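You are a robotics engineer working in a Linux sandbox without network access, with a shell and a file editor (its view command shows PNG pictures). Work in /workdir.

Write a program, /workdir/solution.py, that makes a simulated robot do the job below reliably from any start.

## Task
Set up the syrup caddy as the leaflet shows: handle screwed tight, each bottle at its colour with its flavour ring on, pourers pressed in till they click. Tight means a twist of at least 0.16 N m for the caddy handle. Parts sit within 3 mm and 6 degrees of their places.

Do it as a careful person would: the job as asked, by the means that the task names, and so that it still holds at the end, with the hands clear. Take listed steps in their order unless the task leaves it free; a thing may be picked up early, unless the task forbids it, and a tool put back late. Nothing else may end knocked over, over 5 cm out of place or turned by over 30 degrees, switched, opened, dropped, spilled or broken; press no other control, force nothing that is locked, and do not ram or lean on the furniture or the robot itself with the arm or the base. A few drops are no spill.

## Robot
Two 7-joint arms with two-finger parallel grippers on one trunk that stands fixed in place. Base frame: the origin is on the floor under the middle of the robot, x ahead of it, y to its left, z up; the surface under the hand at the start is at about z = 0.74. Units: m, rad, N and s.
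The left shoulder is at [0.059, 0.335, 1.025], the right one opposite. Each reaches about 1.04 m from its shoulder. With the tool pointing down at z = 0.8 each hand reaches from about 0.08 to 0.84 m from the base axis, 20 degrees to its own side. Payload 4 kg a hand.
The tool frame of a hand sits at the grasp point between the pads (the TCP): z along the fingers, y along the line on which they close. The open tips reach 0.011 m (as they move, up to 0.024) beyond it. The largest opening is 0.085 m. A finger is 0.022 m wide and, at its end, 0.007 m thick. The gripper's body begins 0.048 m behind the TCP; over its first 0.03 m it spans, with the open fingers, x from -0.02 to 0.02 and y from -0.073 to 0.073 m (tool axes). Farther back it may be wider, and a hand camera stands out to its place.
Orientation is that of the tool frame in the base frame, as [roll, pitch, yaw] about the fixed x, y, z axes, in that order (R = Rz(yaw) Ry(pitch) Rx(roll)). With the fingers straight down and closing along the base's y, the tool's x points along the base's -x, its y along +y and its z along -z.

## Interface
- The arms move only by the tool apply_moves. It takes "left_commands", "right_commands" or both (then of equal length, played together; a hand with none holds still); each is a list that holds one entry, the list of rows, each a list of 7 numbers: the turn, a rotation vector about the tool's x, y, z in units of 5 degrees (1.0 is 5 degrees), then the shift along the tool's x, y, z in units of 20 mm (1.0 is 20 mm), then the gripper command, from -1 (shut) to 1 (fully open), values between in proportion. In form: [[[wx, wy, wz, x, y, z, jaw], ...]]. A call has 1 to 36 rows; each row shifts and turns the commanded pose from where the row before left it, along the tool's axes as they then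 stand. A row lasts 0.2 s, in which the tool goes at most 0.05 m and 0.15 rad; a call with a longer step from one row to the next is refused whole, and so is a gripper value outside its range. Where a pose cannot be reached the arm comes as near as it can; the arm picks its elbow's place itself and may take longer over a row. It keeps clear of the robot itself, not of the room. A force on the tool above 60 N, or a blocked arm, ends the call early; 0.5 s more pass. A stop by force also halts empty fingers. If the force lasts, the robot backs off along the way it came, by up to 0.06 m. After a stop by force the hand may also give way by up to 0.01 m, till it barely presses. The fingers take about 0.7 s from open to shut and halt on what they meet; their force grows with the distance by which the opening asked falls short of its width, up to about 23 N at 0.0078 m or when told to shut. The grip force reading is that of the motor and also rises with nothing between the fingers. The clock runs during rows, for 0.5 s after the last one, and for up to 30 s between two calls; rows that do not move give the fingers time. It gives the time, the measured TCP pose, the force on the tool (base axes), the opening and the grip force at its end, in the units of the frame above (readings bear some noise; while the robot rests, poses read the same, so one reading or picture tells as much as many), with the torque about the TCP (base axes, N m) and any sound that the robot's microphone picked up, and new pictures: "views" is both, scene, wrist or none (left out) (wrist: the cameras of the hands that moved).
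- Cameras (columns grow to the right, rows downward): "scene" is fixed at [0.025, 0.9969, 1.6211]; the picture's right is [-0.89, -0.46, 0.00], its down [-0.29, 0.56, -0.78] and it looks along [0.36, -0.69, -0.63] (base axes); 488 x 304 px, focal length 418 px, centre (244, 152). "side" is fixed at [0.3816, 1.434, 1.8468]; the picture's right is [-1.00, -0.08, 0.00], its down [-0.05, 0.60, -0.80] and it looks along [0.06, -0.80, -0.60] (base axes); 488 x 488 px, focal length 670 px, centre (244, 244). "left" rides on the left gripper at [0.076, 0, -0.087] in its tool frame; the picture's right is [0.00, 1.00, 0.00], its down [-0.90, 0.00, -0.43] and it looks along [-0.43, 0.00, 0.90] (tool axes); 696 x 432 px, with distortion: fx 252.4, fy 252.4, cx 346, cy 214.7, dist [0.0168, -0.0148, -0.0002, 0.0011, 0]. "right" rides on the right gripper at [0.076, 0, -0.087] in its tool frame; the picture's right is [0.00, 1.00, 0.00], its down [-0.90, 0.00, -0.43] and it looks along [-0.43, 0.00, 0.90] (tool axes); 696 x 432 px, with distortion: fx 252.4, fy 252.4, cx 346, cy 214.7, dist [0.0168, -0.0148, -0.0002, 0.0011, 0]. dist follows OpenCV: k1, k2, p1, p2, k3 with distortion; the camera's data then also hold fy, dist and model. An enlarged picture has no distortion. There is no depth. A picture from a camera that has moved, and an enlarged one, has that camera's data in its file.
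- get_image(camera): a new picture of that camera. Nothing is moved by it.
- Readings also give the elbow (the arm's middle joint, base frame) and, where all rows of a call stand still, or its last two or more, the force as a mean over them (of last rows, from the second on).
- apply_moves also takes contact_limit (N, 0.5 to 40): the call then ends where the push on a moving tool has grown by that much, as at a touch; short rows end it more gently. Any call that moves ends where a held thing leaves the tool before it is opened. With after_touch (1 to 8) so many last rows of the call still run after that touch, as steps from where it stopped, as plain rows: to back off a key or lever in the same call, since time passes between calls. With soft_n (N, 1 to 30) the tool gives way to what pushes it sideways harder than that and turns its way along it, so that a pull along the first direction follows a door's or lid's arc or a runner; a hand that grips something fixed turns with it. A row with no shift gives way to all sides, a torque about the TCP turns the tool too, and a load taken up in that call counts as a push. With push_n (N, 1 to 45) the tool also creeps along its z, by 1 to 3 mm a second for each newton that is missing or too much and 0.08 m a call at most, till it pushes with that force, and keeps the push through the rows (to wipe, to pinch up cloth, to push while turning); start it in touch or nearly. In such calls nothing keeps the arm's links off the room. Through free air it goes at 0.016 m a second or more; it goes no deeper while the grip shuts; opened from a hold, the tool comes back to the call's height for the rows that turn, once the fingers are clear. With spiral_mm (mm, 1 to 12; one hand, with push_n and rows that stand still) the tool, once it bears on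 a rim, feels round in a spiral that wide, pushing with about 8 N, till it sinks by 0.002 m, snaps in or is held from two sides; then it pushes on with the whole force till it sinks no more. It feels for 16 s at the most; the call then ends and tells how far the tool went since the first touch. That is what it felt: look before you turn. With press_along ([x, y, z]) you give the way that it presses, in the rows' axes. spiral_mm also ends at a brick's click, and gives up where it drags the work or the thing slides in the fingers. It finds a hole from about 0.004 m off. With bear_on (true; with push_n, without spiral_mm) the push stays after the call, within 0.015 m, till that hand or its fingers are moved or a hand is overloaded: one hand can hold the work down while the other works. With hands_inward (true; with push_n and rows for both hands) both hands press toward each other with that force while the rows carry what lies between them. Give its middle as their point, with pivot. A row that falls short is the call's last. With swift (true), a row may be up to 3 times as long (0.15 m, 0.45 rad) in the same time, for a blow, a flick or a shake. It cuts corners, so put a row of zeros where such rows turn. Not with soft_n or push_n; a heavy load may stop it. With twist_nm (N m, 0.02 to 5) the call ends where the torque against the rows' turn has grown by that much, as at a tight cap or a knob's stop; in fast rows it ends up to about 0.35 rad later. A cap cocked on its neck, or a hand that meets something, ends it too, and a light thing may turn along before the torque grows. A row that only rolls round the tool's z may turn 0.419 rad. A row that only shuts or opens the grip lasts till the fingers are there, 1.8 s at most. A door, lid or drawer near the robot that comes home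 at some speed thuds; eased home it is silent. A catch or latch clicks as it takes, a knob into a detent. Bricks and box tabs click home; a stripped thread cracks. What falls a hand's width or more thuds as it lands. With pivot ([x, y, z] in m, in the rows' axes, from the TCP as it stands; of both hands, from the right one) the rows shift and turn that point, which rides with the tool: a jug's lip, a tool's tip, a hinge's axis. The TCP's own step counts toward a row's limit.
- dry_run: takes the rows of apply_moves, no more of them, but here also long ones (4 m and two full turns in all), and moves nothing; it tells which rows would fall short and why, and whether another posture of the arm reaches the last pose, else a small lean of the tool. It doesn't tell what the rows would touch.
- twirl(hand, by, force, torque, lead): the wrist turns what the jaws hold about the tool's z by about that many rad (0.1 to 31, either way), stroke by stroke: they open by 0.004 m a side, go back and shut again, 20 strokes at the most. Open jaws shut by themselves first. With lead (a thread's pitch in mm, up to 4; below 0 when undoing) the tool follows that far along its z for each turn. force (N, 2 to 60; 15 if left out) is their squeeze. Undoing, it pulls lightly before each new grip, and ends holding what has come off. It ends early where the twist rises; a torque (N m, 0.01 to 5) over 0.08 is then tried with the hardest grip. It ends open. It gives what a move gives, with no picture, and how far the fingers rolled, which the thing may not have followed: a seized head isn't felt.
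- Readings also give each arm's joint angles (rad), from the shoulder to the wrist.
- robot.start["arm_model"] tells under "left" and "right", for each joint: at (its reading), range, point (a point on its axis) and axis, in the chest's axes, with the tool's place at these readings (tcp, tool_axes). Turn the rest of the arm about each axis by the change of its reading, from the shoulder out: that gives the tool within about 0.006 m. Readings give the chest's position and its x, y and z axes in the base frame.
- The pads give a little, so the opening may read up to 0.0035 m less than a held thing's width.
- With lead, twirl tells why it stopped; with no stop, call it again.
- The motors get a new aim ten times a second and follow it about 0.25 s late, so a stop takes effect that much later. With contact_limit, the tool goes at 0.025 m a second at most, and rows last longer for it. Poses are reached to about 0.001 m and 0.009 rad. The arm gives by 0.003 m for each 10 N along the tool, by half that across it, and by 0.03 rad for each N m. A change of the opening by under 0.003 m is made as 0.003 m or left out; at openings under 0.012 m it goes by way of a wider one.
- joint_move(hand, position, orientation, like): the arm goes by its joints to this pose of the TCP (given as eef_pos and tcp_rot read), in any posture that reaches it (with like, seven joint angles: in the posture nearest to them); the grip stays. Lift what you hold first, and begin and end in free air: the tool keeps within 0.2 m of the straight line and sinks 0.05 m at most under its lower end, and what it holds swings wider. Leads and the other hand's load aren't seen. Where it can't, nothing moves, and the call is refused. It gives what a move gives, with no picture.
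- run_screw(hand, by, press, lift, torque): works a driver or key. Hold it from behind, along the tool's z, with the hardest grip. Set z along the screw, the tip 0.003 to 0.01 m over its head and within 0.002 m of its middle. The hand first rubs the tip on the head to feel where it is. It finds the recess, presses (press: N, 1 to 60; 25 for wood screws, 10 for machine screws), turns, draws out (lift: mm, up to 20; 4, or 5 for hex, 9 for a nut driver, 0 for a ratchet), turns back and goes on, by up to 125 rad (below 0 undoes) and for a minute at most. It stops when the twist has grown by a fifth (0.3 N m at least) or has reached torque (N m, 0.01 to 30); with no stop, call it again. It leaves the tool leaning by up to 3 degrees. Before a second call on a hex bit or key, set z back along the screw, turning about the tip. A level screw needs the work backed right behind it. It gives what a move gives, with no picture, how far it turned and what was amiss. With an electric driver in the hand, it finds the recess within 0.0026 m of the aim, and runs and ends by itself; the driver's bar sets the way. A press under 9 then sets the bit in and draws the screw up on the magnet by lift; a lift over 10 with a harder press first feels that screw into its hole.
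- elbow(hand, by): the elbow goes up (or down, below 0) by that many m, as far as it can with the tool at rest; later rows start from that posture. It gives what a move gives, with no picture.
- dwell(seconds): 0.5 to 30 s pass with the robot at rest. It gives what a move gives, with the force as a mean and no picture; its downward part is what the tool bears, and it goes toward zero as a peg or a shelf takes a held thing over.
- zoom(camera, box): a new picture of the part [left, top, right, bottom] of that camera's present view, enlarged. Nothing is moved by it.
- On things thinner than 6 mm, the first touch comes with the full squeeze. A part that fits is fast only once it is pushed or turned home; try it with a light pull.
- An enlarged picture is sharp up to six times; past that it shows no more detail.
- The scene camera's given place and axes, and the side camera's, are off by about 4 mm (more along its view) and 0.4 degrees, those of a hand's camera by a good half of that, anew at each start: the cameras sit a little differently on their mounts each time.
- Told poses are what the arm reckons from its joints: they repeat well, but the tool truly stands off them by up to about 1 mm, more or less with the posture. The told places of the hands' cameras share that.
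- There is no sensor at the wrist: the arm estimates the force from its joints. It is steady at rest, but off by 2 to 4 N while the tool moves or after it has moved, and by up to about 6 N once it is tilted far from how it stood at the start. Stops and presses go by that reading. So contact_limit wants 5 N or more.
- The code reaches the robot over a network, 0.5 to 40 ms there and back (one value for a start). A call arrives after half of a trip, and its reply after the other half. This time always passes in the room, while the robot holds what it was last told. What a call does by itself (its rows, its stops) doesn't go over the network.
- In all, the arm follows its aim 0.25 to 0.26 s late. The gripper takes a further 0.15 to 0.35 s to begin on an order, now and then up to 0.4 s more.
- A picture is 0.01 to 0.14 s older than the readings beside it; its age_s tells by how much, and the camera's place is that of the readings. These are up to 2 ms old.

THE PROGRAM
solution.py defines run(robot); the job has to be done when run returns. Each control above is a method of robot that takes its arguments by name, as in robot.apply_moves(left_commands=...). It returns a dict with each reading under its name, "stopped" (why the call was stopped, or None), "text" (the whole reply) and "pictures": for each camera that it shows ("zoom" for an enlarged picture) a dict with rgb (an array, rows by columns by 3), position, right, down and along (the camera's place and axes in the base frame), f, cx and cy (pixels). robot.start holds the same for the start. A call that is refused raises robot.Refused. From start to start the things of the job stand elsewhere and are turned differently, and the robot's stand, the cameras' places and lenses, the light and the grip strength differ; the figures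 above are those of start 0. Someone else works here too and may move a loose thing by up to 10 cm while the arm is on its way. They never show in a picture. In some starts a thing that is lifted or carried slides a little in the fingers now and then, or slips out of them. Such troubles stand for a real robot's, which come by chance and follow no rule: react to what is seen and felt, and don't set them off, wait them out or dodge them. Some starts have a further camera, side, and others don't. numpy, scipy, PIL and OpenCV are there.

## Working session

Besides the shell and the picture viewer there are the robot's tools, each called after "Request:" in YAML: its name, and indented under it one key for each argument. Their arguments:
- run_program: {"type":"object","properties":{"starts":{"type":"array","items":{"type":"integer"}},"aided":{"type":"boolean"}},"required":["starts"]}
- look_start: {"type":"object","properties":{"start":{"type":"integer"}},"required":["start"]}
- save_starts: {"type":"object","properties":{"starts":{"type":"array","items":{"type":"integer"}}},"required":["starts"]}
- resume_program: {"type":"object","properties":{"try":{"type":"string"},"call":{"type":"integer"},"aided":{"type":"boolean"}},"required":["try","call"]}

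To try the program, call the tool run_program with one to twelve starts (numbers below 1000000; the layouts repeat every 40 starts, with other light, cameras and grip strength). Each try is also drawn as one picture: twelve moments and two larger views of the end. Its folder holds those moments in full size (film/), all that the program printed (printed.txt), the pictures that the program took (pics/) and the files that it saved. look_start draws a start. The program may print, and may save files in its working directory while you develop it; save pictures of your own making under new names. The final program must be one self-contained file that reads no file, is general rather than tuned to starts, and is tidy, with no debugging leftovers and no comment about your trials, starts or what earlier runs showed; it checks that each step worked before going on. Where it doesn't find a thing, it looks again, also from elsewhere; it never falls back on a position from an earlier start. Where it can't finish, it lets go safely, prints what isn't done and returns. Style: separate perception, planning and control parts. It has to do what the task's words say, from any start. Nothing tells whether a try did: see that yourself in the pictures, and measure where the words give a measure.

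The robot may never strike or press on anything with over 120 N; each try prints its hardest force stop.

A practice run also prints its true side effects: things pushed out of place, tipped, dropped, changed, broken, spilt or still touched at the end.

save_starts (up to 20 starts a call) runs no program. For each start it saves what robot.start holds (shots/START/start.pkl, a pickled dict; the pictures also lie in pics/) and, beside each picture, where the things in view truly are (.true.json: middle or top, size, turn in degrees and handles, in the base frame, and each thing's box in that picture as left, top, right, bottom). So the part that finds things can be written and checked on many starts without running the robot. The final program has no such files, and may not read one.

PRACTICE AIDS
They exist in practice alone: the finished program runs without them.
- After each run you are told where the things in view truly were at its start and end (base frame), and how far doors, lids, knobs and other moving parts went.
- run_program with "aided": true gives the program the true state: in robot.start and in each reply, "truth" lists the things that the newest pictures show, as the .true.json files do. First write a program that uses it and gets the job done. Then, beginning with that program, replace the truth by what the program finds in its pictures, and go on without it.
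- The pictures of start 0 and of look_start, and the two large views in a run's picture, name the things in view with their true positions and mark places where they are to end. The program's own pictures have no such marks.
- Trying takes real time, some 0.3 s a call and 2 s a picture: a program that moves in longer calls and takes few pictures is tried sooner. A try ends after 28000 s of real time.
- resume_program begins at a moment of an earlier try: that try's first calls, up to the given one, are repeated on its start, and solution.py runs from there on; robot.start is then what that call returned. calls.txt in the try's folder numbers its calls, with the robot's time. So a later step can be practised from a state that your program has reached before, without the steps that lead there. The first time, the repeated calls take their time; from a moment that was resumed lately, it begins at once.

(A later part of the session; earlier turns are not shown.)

Request:
run_program:
  starts: [46,50,57,60,54,122,128,133,136,148,151,158]
  aided: true

```text
start 46: the program ran to its end; ended at 2068 s after 920 calls; force stops 0; side effects: none; picture: runs/034_start46/film.png
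truly, at the start (base frame, m): grape syrup bottle middle [0.667, 0.227, 0.809], turned -84.0 degrees; grape flavour ring middle [0.476, -0.291, 0.747], turned 115.0 degrees; mint syrup bottle middle [0.51, 0.296, 0.809], turned -56.0 degrees; mint flavour ring middle [0.603, -0.412, 0.758], turned -90.0 degrees; lemon syrup bottle middle [0.663, 0.317, 0.809], turned -89.0 degrees; lemon flavour ring middle [0.604, -0.25, 0.758], turned -90.0 degrees; cherry syrup bottle middle [0.521, 0.187, 0.809], turned -175.0 degrees; cherry flavour ring middle [0.584, -0.324, 0.758], turned -102.0 degrees; caddy handle middle [0.607, 0.25, 0.831], turned -89.0 degrees; pourer middle [0.681, -0.251, 0.788], turned -90.0 degrees; pourer middle [0.681, -0.305, 0.788], turned -90.0 degrees; pourer middle [0.705, -0.351, 0.787], turned 8.0 degrees; pourer middle [0.621, -0.474, 0.776], turned -22.0 degrees; syrup caddy middle [0.58, -0.05, 0.762], turned -90.0 degrees; bottle board middle [0.607, 0.25, 0.752], turned -89.0 degrees; pourer board middle [0.626, -0.332, 0.754], turned -90.0 degrees
truly, at the end (base frame, m): grape syrup bottle middle [0.587, 0.047, 0.818], turned -111.0 degrees; grape flavour ring middle [0.587, 0.047, 0.85], turned -111.0 degrees; mint syrup bottle middle [0.587, -0.011, 0.818], turned 45.0 degrees; mint flavour ring middle [0.587, -0.011, 0.85], turned 61.0 degrees; lemon syrup bottle middle [0.587, -0.091, 0.818], turned 28.0 degrees; lemon flavour ring middle [0.587, -0.091, 0.85], turned 163.0 degrees; cherry syrup bottle middle [0.587, -0.147, 0.818], turned -152.0 degrees; cherry flavour ring middle [0.587, -0.147, 0.85], turned 1.0 degrees; caddy handle middle [0.587, -0.05, 0.84], turned -109.0 degrees; pourer middle [0.587, 0.047, 0.895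], turned -90.0 degrees; pourer middle [0.587, -0.091, 0.895], turned -91.0 degrees; pourer middle [0.587, -0.147, 0.895], turned -90.0 degrees; pourer middle [0.587, -0.011, 0.895], turned -91.0 degrees; cocktail napkin middle [0.405, 0.598, 0.755], its own corners [[0.382, 0.62, 0.744], [0.371, 0.72, 0.741], [0.394, 0.536, 0.773], [0.487, 0.552, 0.74]], 32% lying open; pourer board middle [0.627, -0.332, 0.754], turned -91.0 degrees; bottle board middle [0.607, 0.25, 0.752], turned -89.0 degrees
Setback: the handle slipped out of the fingers
Setback: the lemon ring slipped out of the fingers
Setback: the grape ring slipped out of the fingers
Setback: the pourer 3 slipped out of the fingers
Setback: no way was found to put the pourer 3 in its place
Setback: the pourer 2 slipped out of the fingers
Setback: the pourer 1 slipped out of the fingers
Setback: the pourer 4 slipped out of the fingers
The caddy is set up.

start 50: the program ran to its end; ended at 1481 s after 638 calls; force stops 0; side effects: none; picture: runs/034_start50/film.png
truly, at the start (base frame, m): grape syrup bottle middle [0.633, 0.169, 0.809], turned 1.0 degrees; grape flavour ring middle [0.523, -0.243, 0.758], turned 147.0 degrees; mint syrup bottle middle [0.524, 0.41, 0.798], turned -50.0 degrees; mint flavour ring middle [0.59, -0.418, 0.747], turned -161.0 degrees; lemon syrup bottle middle [0.615, 0.319, 0.809], turned -91.0 degrees; lemon flavour ring middle [0.589, -0.187, 0.758], turned 3.0 degrees; cherry syrup bottle middle [0.462, 0.184, 0.809], turned -16.0 degrees; cherry flavour ring middle [0.462, -0.312, 0.755], turned -152.0 degrees; caddy handle middle [0.556, 0.255, 0.831], turned -91.0 degrees; pourer middle [0.737, -0.238, 0.75], turned -63.0 degrees; pourer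 middle [0.626, -0.236, 0.788], turned -91.0 degrees; pourer middle [0.699, -0.325, 0.776], turned 13.0 degrees; pourer middle [0.664, -0.384, 0.776], turned 110.0 degrees; syrup caddy middle [0.53, 0.0, 0.762], turned -90.0 degrees; bottle board middle [0.556, 0.255, 0.752], turned -91.0 degrees; pourer board middle [0.571, -0.263, 0.754], turned -91.0 degrees
truly, at the end (base frame, m): grape syrup bottle middle [0.538, 0.097, 0.818], turned -164.0 degrees; grape flavour ring middle [0.538, 0.097, 0.85], turned -24.0 degrees; mint syrup bottle middle [0.537, 0.04, 0.818], turned -158.0 degrees; mint flavour ring middle [0.537, 0.04, 0.85], turned -152.0 degrees; lemon syrup bottle middle [0.537, -0.04, 0.818], turned -96.0 degrees; lemon flavour ring middle [0.537, -0.04, 0.85], turned -121.0 degrees; cherry syrup bottle middle [0.537, -0.095, 0.818], turned -153.0 degrees; cherry flavour ring middle [0.537, -0.095, 0.85], turned 69.0 degrees; caddy handle middle [0.538, 0.0, 0.84], turned -133.0 degrees; pourer middle [0.537, -0.095, 0.895], turned -90.0 degrees; pourer middle [0.537, 0.04, 0.895], turned -91.0 degrees; pourer middle [0.538, 0.097, 0.895], turned -90.0 degrees; pourer middle [0.537, -0.04, 0.895], turned -90.0 degrees; bottle board middle [0.556, 0.255, 0.752], turned -91.0 degrees; pourer board middle [0.572, -0.263, 0.754], turned -91.0 degrees; cocktail napkin middle [0.355, 0.648, 0.755], its own corners [[0.332, 0.67, 0.744], [0.321, 0.77, 0.741], [0.344, 0.586, 0.773], [0.437, 0.602, 0.74]], 32% lying open
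Setback: the lemon ring slipped out of the fingers
Setback: the pourer 1 slipped out of the fingers
Setback: the pourer 2 slipped out of the fingers
The caddy is set up.

start 57: the program ran to its end; ended at 3202 s after 1275 calls; force stops 0; side effects: syrup lemon ring is still touched; picture: runs/034_start57/film.png
truly, at the start (base frame, m): grape syrup bottle middle [0.619, 0.252, 0.809], turned -57.0 degrees; grape flavour ring middle [0.48, -0.236, 0.758], turned -86.0 degrees; mint syrup bottle middle [0.515, 0.392, 0.809], turned -86.0 degrees; mint flavour ring middle [0.538, -0.34, 0.758], turned -86.0 degrees; lemon syrup bottle middle [0.609, 0.365, 0.809], turned -95.0 degrees; lemon flavour ring middle [0.526, -0.178, 0.758], turned -86.0 degrees; cherry syrup bottle middle [0.482, 0.235, 0.809], turned 91.0 degrees; cherry flavour ring middle [0.484, -0.29, 0.758], turned -86.0 degrees; caddy handle middle [0.545, 0.305, 0.831], turned -95.0 degrees; pourer middle [0.654, -0.131, 0.776], turned 7.0 degrees; pourer middle [0.669, -0.234, 0.776], turned 140.0 degrees; pourer middle [0.732, -0.323, 0.776], turned 72.0 degrees; pourer middle [0.608, -0.419, 0.776], turned -59.0 degrees; syrup caddy middle [0.53, 0.0, 0.762], turned -90.0 degrees; pourer board middle [0.554, -0.258, 0.754], turned -86.0 degrees; bottle board middle [0.545, 0.305, 0.752], turned -95.0 degrees
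truly, at the end (base frame, m): grape syrup bottle middle [0.537, 0.096, 0.818], turned -91.0 degrees; grape flavour ring middle [0.537, 0.096, 0.85], turned -114.0 degrees; mint syrup bottle middle [0.537, 0.04, 0.818], turned -130.0 degrees; mint flavour ring middle [0.537, 0.04, 0.85], turned -50.0 degrees; lemon syrup bottle middle [0.537, -0.039, 0.818], turned -136.0 degrees; lemon flavour ring middle [0.034, -0.102, 0.76], turned 178.0 degrees; cherry syrup bottle middle [0.536, -0.095, 0.818], turned 12.0 degrees; cherry flavour ring middle [0.536, -0.095, 0.85], turned -101.0 degrees; caddy handle middle [0.537, 0.001, 0.84], turned -153.0 degrees; pourer middle [0.537, 0.096, 0.895], turned -91.0 degrees; pourer middle [0.536, -0.095, 0.895], turned -90.0 degrees; pourer middle [0.732, -0.323, 0.776], turned 72.0 degrees; pourer middle [0.537, 0.04, 0.895], turned -91.0 degrees; bottle board middle [0.545, 0.305, 0.752], turned -95.0 degrees; pourer board middle [0.554, -0.258, 0.754], turned -86.0 degrees; cocktail napkin middle [0.355, 0.648, 0.755], its own corners [[0.332, 0.67, 0.744], [0.321, 0.77, 0.741], [0.344, 0.586, 0.773], [0.437, 0.602, 0.74]], 32% lying open
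Setback: the lemon ring slipped out of the fingers
Setback: the fingers missed the lemon ring
Setback: the lemon ring is no longer where it was
Setback: the fingers missed the lemon ring
Setback: the lemon ring is no longer where it was
Setback: the lemon ring is no longer where it was
Setback: the pourer 2 slipped out of the fingers
Setback: the pourer 3 slipped out of the fingers
Setback: the lemon ring is no longer where it was
Setback: the fingers missed the lemon ring
Setback: the lemon ring is no longer where it was
Setback: the lemon ring is no longer where it was
Setback: the fingers missed the lemon ring
Setback: the fingers missed the lemon ring
Setback: the lemon ring is no longer where it was
Setback: the lemon ring is no longer where it was
Setback: the fingers missed the lemon ring
Setback: the lemon ring is no longer where it was
Setback: the fingers missed the lemon ring
Setback: the lemon ring is no longer where it was
Not done: lemon ring, lemon pourer

start 60: the program ran to its end; ended at 3612 s after 1450 calls; force stops 0; side effects: none; picture: runs/034_start60/film.png
truly, at the start (base frame, m): grape syrup bottle middle [0.751, 0.249, 0.809], turned -19.0 degrees; grape flavour ring middle [0.609, -0.274, 0.758], turned -102.0 degrees; mint syrup bottle middle [0.548, 0.368, 0.798], turned -72.0 degrees; mint flavour ring middle [0.597, -0.408, 0.756], turned -138.0 degrees; lemon syrup bottle middle [0.733, 0.334, 0.809], turned -96.0 degrees; lemon flavour ring middle [0.65, -0.211, 0.758], turned -137.0 degrees; cherry syrup bottle middle [0.492, 0.219, 0.762], turned 81.0 degrees; cherry flavour ring middle [0.555, -0.327, 0.758], turned 73.0 degrees; caddy handle middle [0.668, 0.275, 0.831], turned -96.0 degrees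; pourer middle [0.742, -0.138, 0.776], turned -76.0 degrees; pourer middle [0.745, -0.307, 0.787], turned -176.0 degrees; pourer middle [0.824, -0.302, 0.776], turned 81.0 degrees; pourer middle [0.809, -0.366, 0.776], turned -18.0 degrees; pourer board middle [0.647, -0.307, 0.754], turned -106.0 degrees; syrup caddy middle [0.63, 0.0, 0.762], turned -90.0 degrees; bottle board middle [0.668, 0.275, 0.752], turned -96.0 degrees
truly, at the end (base frame, m): grape syrup bottle middle [0.638, 0.096, 0.818], turned 6.0 degrees; grape flavour ring middle [0.638, 0.096, 0.85], turned -177.0 degrees; mint syrup bottle middle [0.637, 0.04, 0.818], turned -74.0 degrees; mint flavour ring middle [0.637, 0.04, 0.85], turned -115.0 degrees; lemon syrup bottle middle [0.637, -0.04, 0.818], turned -155.0 degrees; lemon flavour ring middle [0.748, 0.011, 0.747], turned -66.0 degrees; cherry syrup bottle middle [0.637, -0.095, 0.818], turned -84.0 degrees; cherry flavour ring middle [0.637, -0.095, 0.85], turned -21.0 degrees; caddy handle middle [0.677, 0.023, 0.768], turned -59.0 degrees; pourer middle [0.637, 0.04, 0.895], turned -92.0 degrees; pourer middle [0.638, 0.096, 0.895], turned -92.0 degrees; pourer middle [0.824, -0.302, 0.776], turned 81.0 degrees; pourer middle [0.637, -0.095, 0.895], turned -90.0 degrees; cocktail napkin middle [0.455, 0.648, 0.755], its own corners [[0.432, 0.67, 0.744], [0.421, 0.77, 0.741], [0.444, 0.586, 0.773], [0.537, 0.602, 0.74]], 32% lying open; pourer board middle [0.647, -0.307, 0.754], turned -106.0 degrees; bottle board middle [0.668, 0.275, 0.752], turned -96.0 degrees
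Setback: the handle slipped out of the fingers
Setback: no grasp was found for the handle where it lay
Setback: no grasp was found for the handle where it lay
Setback: the handle slipped out of the fingers
Setback: the handle was not found
Setback: the lemon ring slipped out of the fingers
Setback: no grasp was found for the lemon ring where it lay
Setback: the hand was held up on its way
Setback: the hand was held up on its way
Setback: no free way was found for the arm
Setback: no grasp was found for the lemon ring where it lay
Setback: the grape ring slipped out of the fingers
Setback: the cherry ring slipped out of the fingers
Setback: the hand was held up on its way
Setback: the pourer 1 slipped out of the fingers
Setback: the pourer 3 slipped out of the fingers
Setback: the handle is no longer where it was
Setback: no free way was found for the arm
Setback: no free way was found for the arm
ABORT

start 54: the program ran to its end; ended at 2699 s after 1200 calls; force stops 0; side effects: none; picture: runs/034_start54/film.png
truly, at the start (base frame, m): grape syrup bottle middle [0.677, 0.124, 0.798], turned -92.0 degrees; grape flavour ring middle [0.41, -0.246, 0.747], turned -124.0 degrees; mint syrup bottle middle [0.431, 0.284, 0.798], turned -14.0 degrees; mint flavour ring middle [0.577, -0.4, 0.756], turned 70.0 degrees; lemon syrup bottle middle [0.633, 0.334, 0.809], turned -90.0 degrees; lemon flavour ring middle [0.552, -0.195, 0.758], turned -34.0 degrees; cherry syrup bottle middle [0.559, 0.172, 0.809], turned 166.0 degrees; cherry flavour ring middle [0.453, -0.362, 0.747], turned -130.0 degrees; caddy handle middle [0.575, 0.268, 0.831], turned -90.0 degrees; pourer middle [0.621, -0.193, 0.787], turned 151.0 degrees; pourer middle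 [0.64, -0.266, 0.788], turned -94.0 degrees; pourer middle [0.637, -0.32, 0.788], turned -94.0 degrees; pourer middle [0.66, -0.397, 0.787], turned 154.0 degrees; syrup caddy middle [0.53, 0.0, 0.762], turned -90.0 degrees; bottle board middle [0.575, 0.268, 0.752], turned -90.0 degrees; pourer board middle [0.584, -0.289, 0.754], turned -94.0 degrees
truly, at the end (base frame, m): grape syrup bottle middle [0.537, 0.095, 0.818], turned 145.0 degrees; grape flavour ring middle [0.537, 0.095, 0.85], turned 77.0 degrees; mint syrup bottle middle [0.537, 0.04, 0.818], turned -146.0 degrees; mint flavour ring middle [0.536, 0.04, 0.85], turned -41.0 degrees; lemon syrup bottle middle [0.538, -0.041, 0.818], turned 48.0 degrees; lemon flavour ring middle [0.538, -0.041, 0.85], turned 48.0 degrees; cherry syrup bottle middle [0.538, -0.095, 0.818], turned 123.0 degrees; cherry flavour ring middle [0.538, -0.095, 0.85], turned 81.0 degrees; caddy handle middle [0.537, 0.0, 0.84], turned -98.0 degrees; pourer middle [0.537, 0.04, 0.895], turned -90.0 degrees; pourer middle [0.538, -0.041, 0.895], turned -91.0 degrees; pourer middle [0.537, 0.095, 0.895], turned -88.0 degrees; pourer middle [0.538, -0.095, 0.895], turned -87.0 degrees; bottle board middle [0.575, 0.268, 0.752], turned -90.0 degrees; pourer board middle [0.585, -0.289, 0.754], turned -94.0 degrees; cocktail napkin middle [0.355, 0.648, 0.755], its own corners [[0.332, 0.67, 0.744], [0.321, 0.77, 0.741], [0.344, 0.586, 0.773], [0.437, 0.602, 0.74]], 32% lying open
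Setback: the lemon ring slipped out of the fingers
Setback: the cherry ring is no longer where it was
Setback: the cherry ring slipped out of the fingers
Setback: the cherry ring is no longer where it was
Setback: the pourer 3 slipped out of the fingers
Setback: the pourer 1 slipped out of the fingers
Setback: the hand was held up on its way
Setback: the pourer 1 was not found
Setback: the pourer 2 slipped out of the fingers
Setback: the pourer 2 is no longer where it was
Setback: the pourer 4 slipped out of the fingers
Setback: the pourer 1 would not go in
Setback: the pourer 1 would not go in
Setback: the pourer 1 would not go in
The caddy is set up.

start 122: the program ran to its end; ended at 1929 s after 836 calls; force stops 0; side effects: none; picture: runs/034_start122/film.png
truly, at the start (base frame, m): grape syrup bottle middle [0.632, 0.206, 0.762], turned 4.0 degrees; grape flavour ring middle [0.505, -0.141, 0.758], turned -88.0 degrees; mint syrup bottle middle [0.377, 0.518, 0.762], turned 52.0 degrees; mint flavour ring middle [0.533, -0.292, 0.753], turned -127.0 degrees; lemon syrup bottle middle [0.602, 0.446, 0.809], turned -84.0 degrees; lemon flavour ring middle [0.553, -0.085, 0.758], turned -88.0 degrees; cherry syrup bottle middle [0.385, 0.277, 0.762], turned 94.0 degrees; cherry flavour ring middle [0.507, -0.195, 0.758], turned -88.0 degrees; caddy handle middle [0.552, 0.374, 0.831], turned -84.0 degrees; pourer middle [0.63, -0.083, 0.788], turned -88.0 degrees; pourer middle [0.757, -0.198, 0.755], turned 106.0 degrees; pourer middle [0.718, -0.229, 0.776], turned 144.0 degrees; pourer middle [0.684, -0.323, 0.776], turned 29.0 degrees; syrup caddy middle [0.53, 0.1, 0.762], turned -90.0 degrees; bottle board middle [0.552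, 0.374, 0.752], turned -84.0 degrees; pourer board middle [0.578, -0.166, 0.754], turned -88.0 degrees
truly, at the end (base frame, m): grape syrup bottle middle [0.537, 0.196, 0.818], turned 155.0 degrees; grape flavour ring middle [0.537, 0.196, 0.85], turned -41.0 degrees; mint syrup bottle middle [0.537, 0.14, 0.818], turned 118.0 degrees; mint flavour ring middle [0.537, 0.14, 0.85], turned -104.0 degrees; lemon syrup bottle middle [0.536, 0.061, 0.818], turned -139.0 degrees; lemon flavour ring middle [0.536, 0.061, 0.85], turned -57.0 degrees; cherry syrup bottle middle [0.537, 0.006, 0.818], turned -78.0 degrees; cherry flavour ring middle [0.537, 0.006, 0.85], turned 169.0 degrees; caddy handle middle [0.537, 0.101, 0.84], turned -101.0 degrees; pourer middle [0.537, 0.14, 0.895], turned -89.0 degrees; pourer middle [0.537, 0.006, 0.895], turned -91.0 degrees; pourer middle [0.537, 0.196, 0.895], turned -91.0 degrees; pourer middle [0.536, 0.061, 0.895], turned -91.0 degrees; bottle board middle [0.552, 0.374, 0.752], turned -84.0 degrees; pourer board middle [0.578, -0.165, 0.754], turned -88.0 degrees; syrup caddy middle [0.53, 0.101, 0.762], turned -90.0 degrees
Setback: the grape ring slipped out of the fingers
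Setback: no grasp was found for the grape ring where it lay
Setback: the cherry ring slipped out of the fingers
Setback: the hand was held up on its way
Setback: the pourer 3 slipped out of the fingers
Setback: the pourer 4 slipped out of the fingers
The caddy is set up.

start 128: the program ran to its end; ended at 1836 s after 790 calls; force stops 0; side effects: none; picture: runs/034_start128/film.png
truly, at the start (base frame, m): grape syrup bottle middle [0.731, 0.216, 0.798], turned 36.0 degrees; grape flavour ring middle [0.576, -0.206, 0.755], turned -94.0 degrees; mint syrup bottle middle [0.581, 0.365, 0.809], turned -19.0 degrees; mint flavour ring middle [0.692, -0.29, 0.758], turned -172.0 degrees; lemon syrup bottle middle [0.705, 0.412, 0.809], turned -89.0 degrees; lemon flavour ring middle [0.682, -0.166, 0.758], turned 92.0 degrees; cherry syrup bottle middle [0.524, 0.195, 0.798], turned -13.0 degrees; cherry flavour ring middle [0.585, -0.275, 0.756], turned 110.0 degrees; caddy handle middle [0.648, 0.345, 0.831], turned -89.0 degrees; pourer middle [0.817, -0.129, 0.761], turned -143.0 degrees; pourer middle [0.738, -0.193, 0.788], turned -84.0 degrees; pourer middle [0.812, -0.239, 0.776], turned -37.0 degrees; pourer middle [0.787, -0.329, 0.776], turned -149.0 degrees; syrup caddy middle [0.63, 0.05, 0.762], turned -90.0 degrees; bottle board middle [0.648, 0.345, 0.752], turned -89.0 degrees; pourer board middle [0.686, -0.226, 0.754], turned -84.0 degrees
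truly, at the end (base frame, m): grape syrup bottle middle [0.637, 0.148, 0.818], turned -171.0 degrees; grape flavour ring middle [0.638, 0.148, 0.85], turned 105.0 degrees; mint syrup bottle middle [0.637, 0.092, 0.818], turned 12.0 degrees; mint flavour ring middle [0.637, 0.092, 0.85], turned -145.0 degrees; lemon syrup bottle middle [0.638, 0.012, 0.818], turned 61.0 degrees; lemon flavour ring middle [0.638, 0.012, 0.85], turned 2.0 degrees; cherry syrup bottle middle [0.637, -0.044, 0.818], turned -57.0 degrees; cherry flavour ring middle [0.637, -0.044, 0.85], turned -125.0 degrees; caddy handle middle [0.637, 0.051, 0.84], turned -112.0 degrees; pourer middle [0.637, -0.044, 0.895], turned -90.0 degrees; pourer middle [0.637, 0.092, 0.895], turned -90.0 degrees; pourer middle [0.637, 0.148, 0.895], turned -92.0 degrees; pourer middle [0.638, 0.012, 0.895], turned -91.0 degrees; bottle board middle [0.648, 0.345, 0.752], turned -89.0 degrees; cocktail napkin middle [0.455, 0.698, 0.755], its own corners [[0.432, 0.72, 0.744], [0.421, 0.82, 0.741], [0.444, 0.636, 0.773], [0.537, 0.652, 0.74]], 32% lying open
Setback: the handle slipped out of the fingers
Setback: the lemon ring slipped out of the fingers
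Setback: the pourer 1 slipped out of the fingers
Setback: the pourer 4 slipped out of the fingers
Setback: the pourer 2 slipped out of the fingers
Setback: the pourer 3 slipped out of the fingers
The caddy is set up.

start 133: the program ran to its end; ended at 1886 s after 791 calls; force stops 0; side effects: none; picture: runs/034_start133/film.png
truly, at the start (base frame, m): grape syrup bottle middle [0.642, 0.33, 0.809], turned 13.0 degrees; grape flavour ring middle [0.46, -0.145, 0.758], turned 48.0 degrees; mint syrup bottle middle [0.463, 0.5, 0.798], turned -90.0 degrees; mint flavour ring middle [0.578, -0.337, 0.747], turned -156.0 degrees; lemon syrup bottle middle [0.633, 0.434, 0.809], turned -90.0 degrees; lemon flavour ring middle [0.537, -0.083, 0.758], turned -94.0 degrees; cherry syrup bottle middle [0.505, 0.272, 0.809], turned -160.0 degrees; cherry flavour ring middle [0.49, -0.252, 0.758], turned 119.0 degrees; caddy handle middle [0.575, 0.368, 0.831], turned -90.0 degrees; pourer middle [0.66, -0.012, 0.751], turned -58.0 degrees; pourer middle [0.67, -0.136, 0.776], turned 163.0 degrees; pourer middle [0.713, -0.237, 0.776], turned -109.0 degrees; pourer middle [0.672, -0.337, 0.776], turned -60.0 degrees; pourer board middle [0.553, -0.165, 0.754], turned -94.0 degrees; syrup caddy middle [0.53, 0.1, 0.762], turned -90.0 degrees; bottle board middle [0.575, 0.368, 0.752], turned -90.0 degrees
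truly, at the end (base frame, m): grape syrup bottle middle [0.536, 0.198, 0.818], turned 7.0 degrees; grape flavour ring middle [0.536, 0.198, 0.85], turned 21.0 degrees; mint syrup bottle middle [0.536, 0.142, 0.818], turned -127.0 degrees; mint flavour ring middle [0.536, 0.142, 0.85], turned -155.0 degrees; lemon syrup bottle middle [0.536, 0.063, 0.818], turned 171.0 degrees; lemon flavour ring middle [0.536, 0.063, 0.85], turned 53.0 degrees; cherry syrup bottle middle [0.536, 0.006, 0.818], turned -122.0 degrees; cherry flavour ring middle [0.536, 0.006, 0.85], turned -167.0 degrees; caddy handle middle [0.536, 0.102, 0.84], turned -145.0 degrees; pourer middle [0.536, 0.006, 0.895], turned -91.0 degrees; pourer middle [0.536, 0.142, 0.895], turned -91.0 degrees; pourer middle [0.536, 0.198, 0.895], turned -90.0 degrees; pourer middle [0.536, 0.063, 0.895], turned -90.0 degrees; bottle board middle [0.575, 0.368, 0.752], turned -90.0 degrees; pourer board middle [0.553, -0.165, 0.754], turned -94.0 degrees; syrup caddy middle [0.529, 0.102, 0.762], turned -90.0 degrees
Setback: the lemon ring slipped out of the fingers
Setback: the grape ring slipped out of the fingers
Setback: the cherry ring slipped out of the fingers
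Setback: the pourer 3 slipped out of the fingers
Setback: the pourer 4 slipped out of the fingers
Setback: the pourer 1 slipped out of the fingers
The caddy is set up.

start 136: the program ran to its end; ended at 2241 s after 963 calls; force stops 0; side effects: none; picture: runs/034_start136/film.png
truly, at the start (base frame, m): grape syrup bottle middle [0.683, 0.293, 0.809], turned 99.0 degrees; grape flavour ring middle [0.552, -0.153, 0.758], turned -110.0 degrees; mint syrup bottle middle [0.471, 0.515, 0.762], turned -138.0 degrees; mint flavour ring middle [0.562, -0.271, 0.758], turned -110.0 degrees; lemon syrup bottle middle [0.687, 0.432, 0.809], turned -84.0 degrees; lemon flavour ring middle [0.618, -0.119, 0.758], turned -110.0 degrees; cherry syrup bottle middle [0.481, 0.339, 0.798], turned -118.0 degrees; cherry flavour ring middle [0.517, -0.212, 0.758], turned 98.0 degrees; caddy handle middle [0.636, 0.36, 0.831], turned -84.0 degrees; pourer middle [0.699, -0.107, 0.776], turned -5.0 degrees; pourer middle [0.783, -0.238, 0.75], turned -126.0 degrees; pourer middle [0.782, -0.173, 0.776], turned -108.0 degrees; pourer middle [0.598, -0.322, 0.776], turned -42.0 degrees; syrup caddy middle [0.58, 0.1, 0.762], turned -90.0 degrees; bottle board middle [0.636, 0.36, 0.752], turned -84.0 degrees; pourer board middle [0.61, -0.203, 0.754], turned -110.0 degrees
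truly, at the end (base frame, m): grape syrup bottle middle [0.587, 0.197, 0.818], turned 146.0 degrees; grape flavour ring middle [0.587, 0.197, 0.85], turned -66.0 degrees; mint syrup bottle middle [0.587, 0.141, 0.818], turned -144.0 degrees; mint flavour ring middle [0.587, 0.141, 0.85], turned 9.0 degrees; lemon syrup bottle middle [0.587, 0.06, 0.818], turned 130.0 degrees; lemon flavour ring middle [0.587, 0.06, 0.85], turned -152.0 degrees; cherry syrup bottle middle [0.588, 0.004, 0.818], turned -138.0 degrees; cherry flavour ring middle [0.587, 0.004, 0.85], turned -169.0 degrees; caddy handle middle [0.587, 0.1, 0.84], turned -121.0 degrees; pourer middle [0.587, 0.197, 0.895], turned -91.0 degrees; pourer middle [0.587, 0.06, 0.895], turned -91.0 degrees; pourer middle [0.588, 0.004, 0.895], turned -90.0 degrees; pourer middle [0.587, 0.141, 0.895], turned -92.0 degrees; bottle board middle [0.636, 0.36, 0.752], turned -84.0 degrees; pourer board middle [0.61, -0.203, 0.754], turned -110.0 degrees
Setback: the mint ring slipped out of the fingers
Setback: the mint ring is no longer where it was
Setback: the lemon ring slipped out of the fingers
Setback: the lemon ring is no longer where it was
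Setback: the fingers missed the lemon ring
Setback: the fingers missed the lemon ring
Setback: the fingers missed the lemon ring
Setback: the fingers missed the lemon ring
Setback: the hand was held up on its way
Setback: the pourer 3 slipped out of the fingers
Setback: the pourer 4 slipped out of the fingers
Setback: the lemon ring slipped out of the fingers
Setback: the pourer 1 slipped out of the fingers
The caddy is set up.

start 148: the program ran to its end; ended at 1579 s after 661 calls; force stops 0; side effects: none; picture: runs/034_start148/film.png
truly, at the start (base frame, m): grape syrup bottle middle [0.722, 0.273, 0.809], turned 144.0 degrees; grape flavour ring middle [0.539, -0.149, 0.747], turned -59.0 degrees; mint syrup bottle middle [0.61, 0.523, 0.798], turned 103.0 degrees; mint flavour ring middle [0.638, -0.307, 0.747], turned 90.0 degrees; lemon syrup bottle middle [0.733, 0.434, 0.809], turned -90.0 degrees; lemon flavour ring middle [0.663, -0.069, 0.758], turned -67.0 degrees; cherry syrup bottle middle [0.515, 0.349, 0.798], turned 157.0 degrees; cherry flavour ring middle [0.603, -0.195, 0.758], turned -90.0 degrees; caddy handle middle [0.675, 0.368, 0.831], turned -90.0 degrees; pourer middle [0.819, -0.075, 0.755], turned 89.0 degrees; pourer middle [0.73, -0.141, 0.788], turned -90.0 degrees; pourer middle [0.835, -0.162, 0.755], turned 101.0 degrees; pourer middle [0.765, -0.255, 0.787], turned -49.0 degrees; pourer board middle [0.675, -0.168, 0.754], turned -90.0 degrees; syrup caddy middle [0.63, 0.1, 0.762], turned -90.0 degrees; bottle board middle [0.675, 0.368, 0.752], turned -90.0 degrees
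truly, at the end (base frame, m): grape syrup bottle middle [0.637, 0.196, 0.818], turned 131.0 degrees; grape flavour ring middle [0.637, 0.196, 0.85], turned -6.0 degrees; mint syrup bottle middle [0.636, 0.14, 0.818], turned 40.0 degrees; mint flavour ring middle [0.636, 0.14, 0.85], turned 75.0 degrees; lemon syrup bottle middle [0.636, 0.061, 0.818], turned -120.0 degrees; lemon flavour ring middle [0.636, 0.06, 0.85], turned -23.0 degrees; cherry syrup bottle middle [0.634, 0.005, 0.818], turned -177.0 degrees; cherry flavour ring middle [0.635, 0.005, 0.85], turned -10.0 degrees; caddy handle middle [0.636, 0.1, 0.84], turned -141.0 degrees; pourer middle [0.637, 0.196, 0.895], turned -91.0 degrees; pourer middle [0.636, 0.14, 0.895], turned -90.0 degrees; pourer middle [0.634, 0.005, 0.895], turned -91.0 degrees; pourer middle [0.636, 0.061, 0.895], turned -91.0 degrees; bottle board middle [0.675, 0.368, 0.752], turned -90.0 degrees
Setback: the mint bottle slipped out of the fingers
Setback: the grape ring is no longer where it was
Setback: the pourer 4 slipped out of the fingers
Setback: the pourer 1 slipped out of the fingers
Setback: the pourer 3 slipped out of the fingers
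Setback: the arm did not arrive: stopped (right hand): the held thing left the tool; the commanded pose is now the measured one
The caddy is set up.

start 151: the program ran to its end; ended at 1520 s after 680 calls; force stops 0; side effects: none; picture: runs/034_start151/film.png
truly, at the start (base frame, m): grape syrup bottle middle [0.652, 0.241, 0.798], turned -77.0 degrees; grape flavour ring middle [0.451, -0.142, 0.747], turned -163.0 degrees; mint syrup bottle middle [0.466, 0.442, 0.809], turned 156.0 degrees; mint flavour ring middle [0.53, -0.334, 0.747], turned 28.0 degrees; lemon syrup bottle middle [0.603, 0.434, 0.809], turned -83.0 degrees; lemon flavour ring middle [0.529, -0.081, 0.758], turned -15.0 degrees; cherry syrup bottle middle [0.471, 0.294, 0.809], turned -72.0 degrees; cherry flavour ring middle [0.44, -0.216, 0.747], turned -172.0 degrees; caddy handle middle [0.554, 0.361, 0.831], turned -83.0 degrees; pourer middle [0.607, -0.109, 0.787], turned -159.0 degrees; pourer middle [0.685, -0.148, 0.776], turned -92.0 degrees; pourer middle [0.744, -0.24, 0.75], turned -98.0 degrees; pourer middle [0.624, -0.296, 0.776], turned -165.0 degrees; pourer board middle [0.575, -0.168, 0.754], turned -90.0 degrees; syrup caddy middle [0.53, 0.1, 0.762], turned -90.0 degrees; bottle board middle [0.554, 0.361, 0.752], turned -83.0 degrees
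truly, at the end (base frame, m): grape syrup bottle middle [0.538, 0.196, 0.818], turned -100.0 degrees; grape flavour ring middle [0.539, 0.196, 0.85], turned -99.0 degrees; mint syrup bottle middle [0.538, 0.14, 0.818], turned -98.0 degrees; mint flavour ring middle [0.538, 0.14, 0.85], turned 14.0 degrees; lemon syrup bottle middle [0.538, 0.06, 0.818], turned -131.0 degrees; lemon flavour ring middle [0.537, 0.06, 0.85], turned -17.0 degrees; cherry syrup bottle middle [0.538, 0.004, 0.818], turned -73.0 degrees; cherry flavour ring middle [0.538, 0.004, 0.85], turned -87.0 degrees; caddy handle middle [0.538, 0.1, 0.84], turned -128.0 degrees; pourer middle [0.538, 0.14, 0.895], turned -91.0 degrees; pourer middle [0.538, 0.196, 0.895], turned -91.0 degrees; pourer middle [0.538, 0.004, 0.895], turned -89.0 degrees; pourer middle [0.538, 0.06, 0.895], turned -90.0 degrees; bottle board middle [0.554, 0.361, 0.752], turned -83.0 degrees; pourer board middle [0.575, -0.168, 0.754], turned -90.0 degrees; syrup caddy middle [0.531, 0.1, 0.762], turned -90.0 degrees
Setback: the grape ring slipped out of the fingers
Setback: the cherry ring slipped out of the fingers
Setback: the pourer 1 slipped out of the fingers
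Setback: the pourer 1 would not go in
Setback: the pourer 1 would not go in
Setback: the pourer 2 slipped out of the fingers
The caddy is set up.

start 158: the program ran to its end; ended at 1960 s after 764 calls; force stops 0; side effects: none; picture: runs/034_start158/film.png
truly, at the start (base frame, m): grape syrup bottle middle [0.746, 0.21, 0.809], turned -86.0 degrees; grape flavour ring middle [0.564, -0.221, 0.758], turned 20.0 degrees; mint syrup bottle middle [0.6, 0.4, 0.798], turned -127.0 degrees; mint flavour ring middle [0.659, -0.416, 0.747], turned -1.0 degrees; lemon syrup bottle middle [0.738, 0.341, 0.809], turned -86.0 degrees; lemon flavour ring middle [0.632, -0.211, 0.758], turned 20.0 degrees; cherry syrup bottle middle [0.534, 0.231, 0.798], turned -98.0 degrees; cherry flavour ring middle [0.586, -0.283, 0.758], turned -94.0 degrees; caddy handle middle [0.684, 0.272, 0.831], turned -86.0 degrees; pourer middle [0.76, -0.191, 0.787], turned 136.0 degrees; pourer middle [0.716, -0.238, 0.788], turned -94.0 degrees; pourer middle [0.809, -0.276, 0.776], turned 35.0 degrees; pourer middle [0.819, -0.333, 0.776], turned -171.0 degrees; pourer board middle [0.659, -0.261, 0.754], turned -94.0 degrees; syrup caddy middle [0.63, 0.0, 0.762], turned -90.0 degrees; bottle board middle [0.684, 0.272, 0.752], turned -86.0 degrees
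truly, at the end (base frame, m): grape syrup bottle middle [0.637, 0.097, 0.818], turned 97.0 degrees; grape flavour ring middle [0.637, 0.097, 0.85], turned -169.0 degrees; mint syrup bottle middle [0.636, 0.041, 0.818], turned 179.0 degrees; mint flavour ring middle [0.636, 0.041, 0.85], turned 57.0 degrees; lemon syrup bottle middle [0.637, -0.04, 0.818], turned -134.0 degrees; lemon flavour ring middle [0.637, -0.04, 0.85], turned 46.0 degrees; cherry syrup bottle middle [0.636, -0.095, 0.818], turned -72.0 degrees; cherry flavour ring middle [0.636, -0.095, 0.85], turned -27.0 degrees; caddy handle middle [0.637, 0.0, 0.84], turned -130.0 degrees; pourer middle [0.637, -0.04, 0.895], turned -90.0 degrees; pourer middle [0.636, 0.041, 0.895], turned -90.0 degrees; pourer middle [0.637, 0.097, 0.895], turned -89.0 degrees; pourer middle [0.636, -0.095, 0.895], turned -86.0 degrees; cocktail napkin middle [0.455, 0.648, 0.755], its own corners [[0.432, 0.67, 0.744], [0.421, 0.77, 0.741], [0.444, 0.586, 0.773], [0.537, 0.602, 0.74]], 32% lying open; pourer board middle [0.657, -0.261, 0.754], turned -94.0 degrees
Setback: the hand was held up on its way
Setback: the pourer 4 slipped out of the fingers
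Setback: no grasp was found for the pourer 4 where it lay
Setback: no grasp was found for the pourer 4 where it lay
Setback: no grasp was found for the pourer 4 where it lay
Setback: no grasp was found for the pourer 4 where it lay
Setback: no grasp was found for the pourer 4 where it lay
Setback: the pourer 2 slipped out of the fingers
Setback: no way was found to put the pourer 4 in its place
The caddy is set up.
```

```bash
cd /workdir; wc -l tmp/fuzz1.txt; grep -c OK tmp/fuzz1.txt; grep -v "^[0-9]* OK  \[[^]]*\] [0-9]*s *\(via:[a-z0-9 ]*\(| \)\?\)*$" tmp/fuzz1.txt | cut -c1-420 | head -50
```

```text
395 tmp/fuzz1.txt
395
10 OK  [0.54 0.05] 15s via:cherry bottle | Setback: no free way was found for the arm
104 OK  [0.54 0.  ] 17s via:cherry bottle | via:mint ring | Setback: no free way was found for the arm
128 OK  [0.54 0.  ] 13s Setback: no free way was found for the arm
164 OK  [0.64 0.05] 19s via:pourer 1 | via:mint bottle | Setback: no grasp was found for the pourer 4 where it lay
303 OK  [0.54 0.  ] 17s Setback: no free way was found for the arm
325 OK  [0.54 0.05] 20s via:mint ring | Setback: no free way was found for the arm
```

```bash
cd /workdir; awk '/=== handle/{p=1} /=== bottle/{exit} p' runs/034_start60/log.txt | grep -v "route\|followed board" | cut -c1-215 | head -120
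```

```text
 121.8 #34   > _advance =================== handle None
 140.3 #39    = _close_look handle handle/bro m0.81 [0.6679 0.275  0.8318] t0 h-0 ERR[-0.1  0.   0.8] t0 y-6 
 140.3 #39    = transfer left h0.143 at [0.668 0.275 0.907] lean 0 cam-0.0 out [0.   0.   0.05] -> caddy [0.637 0.001 0.761] 
 140.3 #39    > pick handle
 151.8 #42     . apply l {'contact_limit': 9} [0.6681 0.2746 0.9486] F [-1.4, 0.9, -0.7] Tz -0.08 w 0.0433 0.1 
 151.8 #43     = followed handle/bro m0.78 [0.6677 0.2759 0.8318] t0 h-0 ERR[-0.3  0.9  0.8] t0 y-6 d[-0.   0.9 -0. ] 
 154.9 #45     . apply l {'contact_limit': 7} [0.6676 0.2761 0.906 ] F [0.8, 0.5, 1.0] Tz -0.04 w 0.0433 0.0 
 158.2 #47     . apply l  [0.6681 0.2762 0.9501] F [-0.2, -0.7, -1.2] Tz -0.31 w 0.0 19.4 stopped in row 5 (left hand): the held thing left the tool
 160.4 #50     !! TROUBLE in pick the handle slipped out of the fingers
 160.4 #50   > make_safe 
 161.9 #51    > set_down 
 161.9 #51    > set_down 
 161.9 #51   > _advance =================== handle None
 166.4 #52    MOVED caddy handle [0.674 0.278 0.845] -> [0.757 0.28  0.759] tilt 92
 178.5 #55    = refound handle/bro m0.25 [0.7548 0.2789 0.755 ] t85 h-167 ERR[-2.2 -1.1 -4. ] t92 y196 (1.1s)
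 184.0 #57    = refound handle/bro m0.23 [0.756  0.2797 0.7546] t84 h-168 ERR[-1.  -0.3 -4.4] t92 y196 
 184.0 #57    = _close_look handle handle/bro m0.23 [0.756  0.2797 0.7546] t84 h-168 ERR[-1.  -0.3 -4.4] t92 y196 (2.2s)
 184.0 #57    > look_round [0.6679 0.2759 0.77  ]
 202.7 #62     = followed caddy/lab m0.89 [ 0.6283 -0.0017  0.7627] t0 h-0 ERR[-1.7 -1.7  0.7] t0 y0 d[-2.  -3.1  0. ] 
 202.7 #62    = _leads handle 0.25 [0.596 0.137 0.895] t0 ; 0.22 [0.821 0.284 0.761] t87 (1.6s)
 218.2 #66    = refound handle/bro m0.17 [0.5996 0.0479 0.7552] t86 h91 ERR[-157.4 -232.1   -3.8] t92 y196 (1.0s)
 218.2 #66    = _close_look handle handle/bro m0.17 [0.5996 0.0479 0.7552] t86 h91 ERR[-157.4 -232.1   -3.8] t92 y196 (1.2s)
 245.4 #70    = refound handle/bro m0.34 [0.8015 0.3479 0.7584] t86 h-74 ERR[44.5 67.9 -0.6] t92 y196 
 248.7 #72    = refound handle/bro m0.58 [0.7592 0.2722 0.7532] t87 h13 ERR[ 2.2 -7.8 -5.8] t92 y196 
 248.7 #72    = _close_look handle handle/bro m0.58 [0.7588 0.2722 0.7541] t87 h13 ERR[ 1.8 -7.8 -4.9] t92 y196 (1.4s)
 248.7 #72    = transfer NONE 
 248.7 #72    = transfer NONE 
 248.7 #72    > shove handle
 248.7 #72     = shoving left h0.143 at [0.654 0.253 0.779] lean 25 cam-0.2 out [0.   0.   0.03] push [0.057 0.01  0.   ] (1.8s)
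 265.4 #76     = followed handle/bro m0.37 [0.7537 0.2769 0.7538] t87 h10 ERR[-3.3 -3.1 -5.2] t92 y196 d[-4.5  1.5 -0. ] 
 268.1 #78     . apply l {'contact_limit': 7} [0.6491 0.2543 0.7786] F [0.4, 0.1, -2.7] Tz -0.14 w 0.0 21.6 
 272.6 #79     . apply l {'contact_limit': 7} [0.7055 0.2637 0.7795] F [0.6, 0.6, 0.2] Tz -0.15 w 0.0 21.7 
 273.9 #80    !! TROUBLE in _advance no grasp was found for the handle where it lay
 273.9 #80   > make_safe 
 277.3 #82    . apply l {'contact_limit': 9} [0.6939 0.2613 0.849 ] F [-0.4, 1.4, -1.9] Tz -0.12 w 0.0122 0.1 
 277.3 #82    > set_down 
 278.1 #83    > set_down 
 278.1 #83   > _advance =================== handle None
 294.6 #88    = _close_look handle handle/bro m0.64 [0.8033 0.2859 0.7546] t88 h10 ERR[ 0.3 -2.1 -4.4] t92 y198 
 294.6 #88    = transfer NONE 
 294.6 #88    = transfer NONE 
 294.6 #88    > shove handle
 294.6 #88     = shoving left h0.143 at [0.868 0.272 0.779] lean 25 cam+0.2 out [0.005 0.005 0.045] push [-0.02   0.055  0.   ] 
 311.3 #92     . apply l {'contact_limit': 9} [0.8675 0.2713 0.8091] F [0.9, 0.9, -0.8] Tz -0.27 w 0.0 21.5 
 311.3 #93     = followed handle/bro m0.41 [0.8024 0.2915 0.7546] t88 h9 ERR[-0.6  3.5 -4.4] t92 y198 d[-0.7  4.2  0. ] 
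 313.8 #95     . apply l {'contact_limit': 7} [0.8671 0.276  0.779 ] F [-0.1, -1.2, -1.6] Tz -0.03 w 0.0 21.9 
 318.3 #96     . apply l {'contact_limit': 7} [0.8483 0.3301 0.7786] F [-0.1, -1.5, -1.8] Tz 0.04 w 0.0 21.7 
 319.6 #97    !! TROUBLE in _advance no grasp was found for the handle where it lay
 319.6 #97   > make_safe 
 323.0 #99    . apply l {'contact_limit': 9} [0.8514 0.3192 0.8482] F [-0.3, -0.3, -1.0] Tz 0.04 w 0.0122 0.0 
 323.0 #99    > set_down 
 323.0 #99    > set_down 
 323.0 #99   > _advance =================== handle None
 336.9 #105   = refound handle/bro m0.46 [0.8939 0.3903 0.7546] t88 h-143 ERR[103.9  73.3  -4.4] t92 y222 
 340.7 #107   = refound handle/bro m0.57 [0.789  0.3177 0.754 ] t87 h32 ERR[-1.   0.7 -5. ] t92 y222 
 340.7 #107   = _close_look handle handle/bro m0.57 [0.7889 0.3173 0.7552] t87 h32 ERR[-1.1  0.3 -3.8] t92 y222 (1.3s)
 340.7 #107   = transfer left h0.143 at [0.837 0.356 0.778] lean 20 cam+0.1 out [0.    0.    0.041] -> caddy [ 0.635 -0.002  0.761] 
 340.7 #107   > pick handle
 349.1 #110    = followed handle/bro m0.48 [0.7878 0.3206 0.7552] t87 h31 ERR[-2.2  3.6 -3.8] t92 y222 d[-0.4  2.2 -0. ] 
 353.3 #113    . apply l {'contact_limit': 7} [0.8363 0.3587 0.7786] F [1.3, -2.5, -2.5] Tz -0.1 w 0.0429 0.0 
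 356.1 #116    = fit_held handle/bro m0.77 [0.7878 0.3198 0.7903] t88 h31 ERR[-1.2 -0.2 -4.7] t91 y214 d[-0.5 -1.6  3. ] 0.9deg 
 356.1 #116   > put 
 356.1 #116    = placing left h0.143 at [0.62  0.021 0.904] lean 91 cam+1.0 out [0.    0.    0.054] 
 370.1 #122    = fit_held handle/bro m0.66 [ 0.6345 -0.0023  0.893 ] t0 h-41 ERR[ 3.5 -3.3 -2. ] t3 y64 d[-0.7  1.  -0.2] 1.4deg 
 370.1 #123    = followed caddy/lab m0.70 [0.6289 0.0035 0.7627] t0 h0 ERR[-1.1  3.5  0.7] t0 y0 d[ 0.7  5.3 -0. ] 
 370.1 #123    = _sight_past_load caddy shown 21 
 370.1 #123    = _sight_caddy False 
 370.1 #123    > look_round [ 0.6353 -0.0018  0.7707]
 375.9 #124     REFUSED joint_move {'hand': 'left', 'position': [0.37000366988200917, 0.3793813026747048, 1.049999999996256], 'like': [-0.1602492080020207, 0.027909906204905497, 0.0018264418163911837, 1.819738044252
 375.9 #124     !! TROUBLE in travel joint_move was refused: it found no way there; nothing moved
 386.9 #130     = followed caddy/lab m0.95 [0.6303 0.003  0.7623] t0 h-0 ERR[0.3 3.  0.3] t0 y0 d[ 2.   4.8 -0.4] 
 386.9 #130    = placing left h0.143 at [ 0.611 -0.004  0.904] lean 91 cam+1.0 out [0.    0.    0.054] 
 400.4 #134    = fit_held handle/bro m0.76 [0.6364 0.0034 0.8941] t0 h31 ERR[ 3.4  2.4 -1.9] t3 y135 d[-0.2 -0.6 -0.2] 0.7deg 
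 400.4 #135    = followed caddy/lab m0.00 [0.6303 0.003  0.7623] t0 h-0 ERR[0.3 3.  0.3] t0 y0 d[0. 0. 0.] 
 400.4 #135    = _sight_past_load caddy shown 0 
 400.4 #135    = _sight_caddy False 
 400.4 #135    > look_round [0.6373 0.003  0.7703]
 417.8 #141     = followed caddy/lab m0.91 [0.6314 0.0023 0.7624] t0 h-0 ERR[1.4 2.3 0.4] t0 y0 d[ 1.1 -0.7  0.1] 
 417.8 #141    = placing left h0.143 at [0.612 0.005 0.904] lean 91 cam+1.0 out [0.    0.    0.054] 
 431.2 #145    = fit_held handle/bro m0.74 [0.6383 0.002  0.8941] t0 h10 ERR[ 3.3  1.  -1.9] t2 y114 d[0.  0.1 0.1] 0.2deg 
 431.2 #146    = followed caddy/lab m0.00 [0.6314 0.0023 0.7624] t0 h-0 ERR[1.4 2.3 0.4] t0 y0 d[0. 0. 0.] 
 431.2 #146    = _sight_past_load caddy shown 0 
 431.2 #146    = _sight_caddy False 
 433.2 #147    . apply l {'contact_limit': 9} [0.6118 0.0048 0.9304] F [2.7, 0.3, -0.8] Tz -0.26 w 0.0296 26.9 
 433.2 #148    = fit_held handle/bro m0.74 [0.6387 0.0025 0.8663] t0 h10 ERR[ 3.7  0.5 -1.7] t2 y114 d[-0.1 -0.3 -0.1] 0.4deg 
 433.2 #149    = followed caddy/lab m0.00 [0.6314 0.0023 0.7624] t0 h-0 ERR[1.4 2.3 0.4] t0 y0 d[0. 0. 0.] 
 433.2 #149    = _sight_past_load caddy shown 0 
 433.2 #149    = _sight_caddy False 
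 434.6 #150    . apply l {'contact_limit': 7} [0.6116 0.0047 0.9232] F [1.9, -2.0, -0.7] Tz 0.23 w 0.0296 26.7 
 435.3 #151    . apply l {'contact_limit': 7} [0.612 0.006 0.922] F [1.4, -1.0, -3.6] Tz 0.07 w 0.0296 27.1 
 437.1 #152    . apply l {'contact_limit': 7} [0.6124 0.0061 0.9162] F [2.2, 0.2, -0.5] Tz -0.28 w 0.0296 27.0 stopped in row 7 (left hand): touch
 438.5 #153    . apply l {'contact_limit': 7} [0.6132 0.0057 0.916 ] F [2.2, 0.9, 0.0] Tz -0.38 w 0.0296 25.8 stopped in row 4 (left hand): touch
 438.5 #153    = _lower 11.6 mm 
 455.7 #154    MOVED caddy handle [0.636 0.002 0.854] -> [ 0.722 -0.042  0.764] tilt 96
 455.7 #154    . apply l {'push_n': 9, 'spiral_mm': 4} [0.6104 0.0058 0.9068] F [1.5, -0.3, 0.1] Tz -0.13 w 0.0 18.2 the left tool went since the first touch: [-0.0018, 0.0, -0.0093] | stopped in row 5 (left hand): 
 458.2 #155    . apply l {'contact_limit': 7} [0.6104 0.0054 0.8894] F [1.8, 0.1, -2.1] Tz -0.16 w 0.0 18.4 
 458.2 #155    !! TROUBLE in _lower the handle slipped out of the fingers
 458.2 #155  > make_safe 
 461.7 #157   . apply l {'contact_limit': 9} [0.6101 0.0059 0.9294] F [1.5, 0.4, -1.8] Tz -0.07 w 0.0122 0.0 
 461.7 #157   > set_down 
 462.4 #158   > set_down 
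 462.4 #158  > _advance =================== handle None
 484.6 #163   = refound handle/bro m0.28 [ 0.6268 -0.021   0.7753] t86 h75 ERR[-96.2  20.   12.3] t96 y160 (1.3s)
 497.4 #165   = refound handle/bro m0.27 [ 0.6256 -0.0218  0.7741] t87 h74 ERR[-97.4  19.2  11.1] t96 y160 
 497.4 #165   = _close_look handle handle/bro m0.27 [ 0.6256 -0.0218  0.7741] t87 h74 ERR[-97.4  19.2  11.1] t96 y160 (2.4s)
 497.4 #165   > look_round [0.6373 0.0036 0.77  ]
 507.8 #169    = followed caddy/lab m0.92 [0.6303 0.0007 0.7622] t0 h-0 ERR[0.3 0.7 0.2] t0 y0 d[-1.1 -1.7 -0.2] 
 507.8 #169   = _leads handle 0.29 [ 0.774 -0.069  0.763] t86 
 520.6 #174   = refound handle/bro m0.25 [ 0.7208 -0.0372  0.7583] t88 h-31 ERR[-2.2  3.8 -4.7] t96 y160 
 529.7 #177   = refound handle/bro m0.42 [ 0.7984 -0.0077  0.7544] t85 h-107 ERR[75.4 33.3 -8.6] t96 y160 
 529.7 #177   = _close_look handle handle/bro m0.42 [ 0.7984 -0.0077  0.7544] t85 h-107 ERR[75.4 33.3 -8.6] t96 y160 (1.2s)
 529.7 #177   > _survey 
 574.8 #202    = followed caddy/lab m0.93 [0.631  0.0013 0.7626] t0 h-0 ERR[1.  1.3 0.6] t0 y0 d[0.7 0.6 0.4] 
 574.8 #202   = _survey 12 (1.4s)
 574.8 #202   = _leads handle 0.45 [ 0.784 -0.067  0.762] t83 ; 0.31 [0.43  0.648 0.761] t88 ; 0.22 [0.657 0.108 0.761] t84 (4.0s)
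 594.4 #207   = refound handle/bro m0.41 [ 0.8009 -0.0047  0.7548] t87 h-105 ERR[77.9 36.3 -8.2] t96 y160 
 602.1 #211   = refound handle/bro m0.39 [ 0.7994 -0.0045  0.7548] t87 h-105 ERR[76.4 36.5 -8.2] t96 y160 
 602.1 #211   = _close_look handle handle/bro m0.39 [ 0.7994 -0.0045  0.7548] t87 h-105 ERR[76.4 36.5 -8.2] t96 y160 (1.4s)
 616.1 #216   = refound handle/bro m0.31 [0.3856 0.6847 0.7571] t86 h-45 ERR[-337.4  725.7   -5.9] t96 y160 
 620.3 #218   = refound handle/bro m0.21 [0.388  0.6848 0.7566] t85 h-46 ERR[-335.   725.8   -6.4] t96 y160 
```

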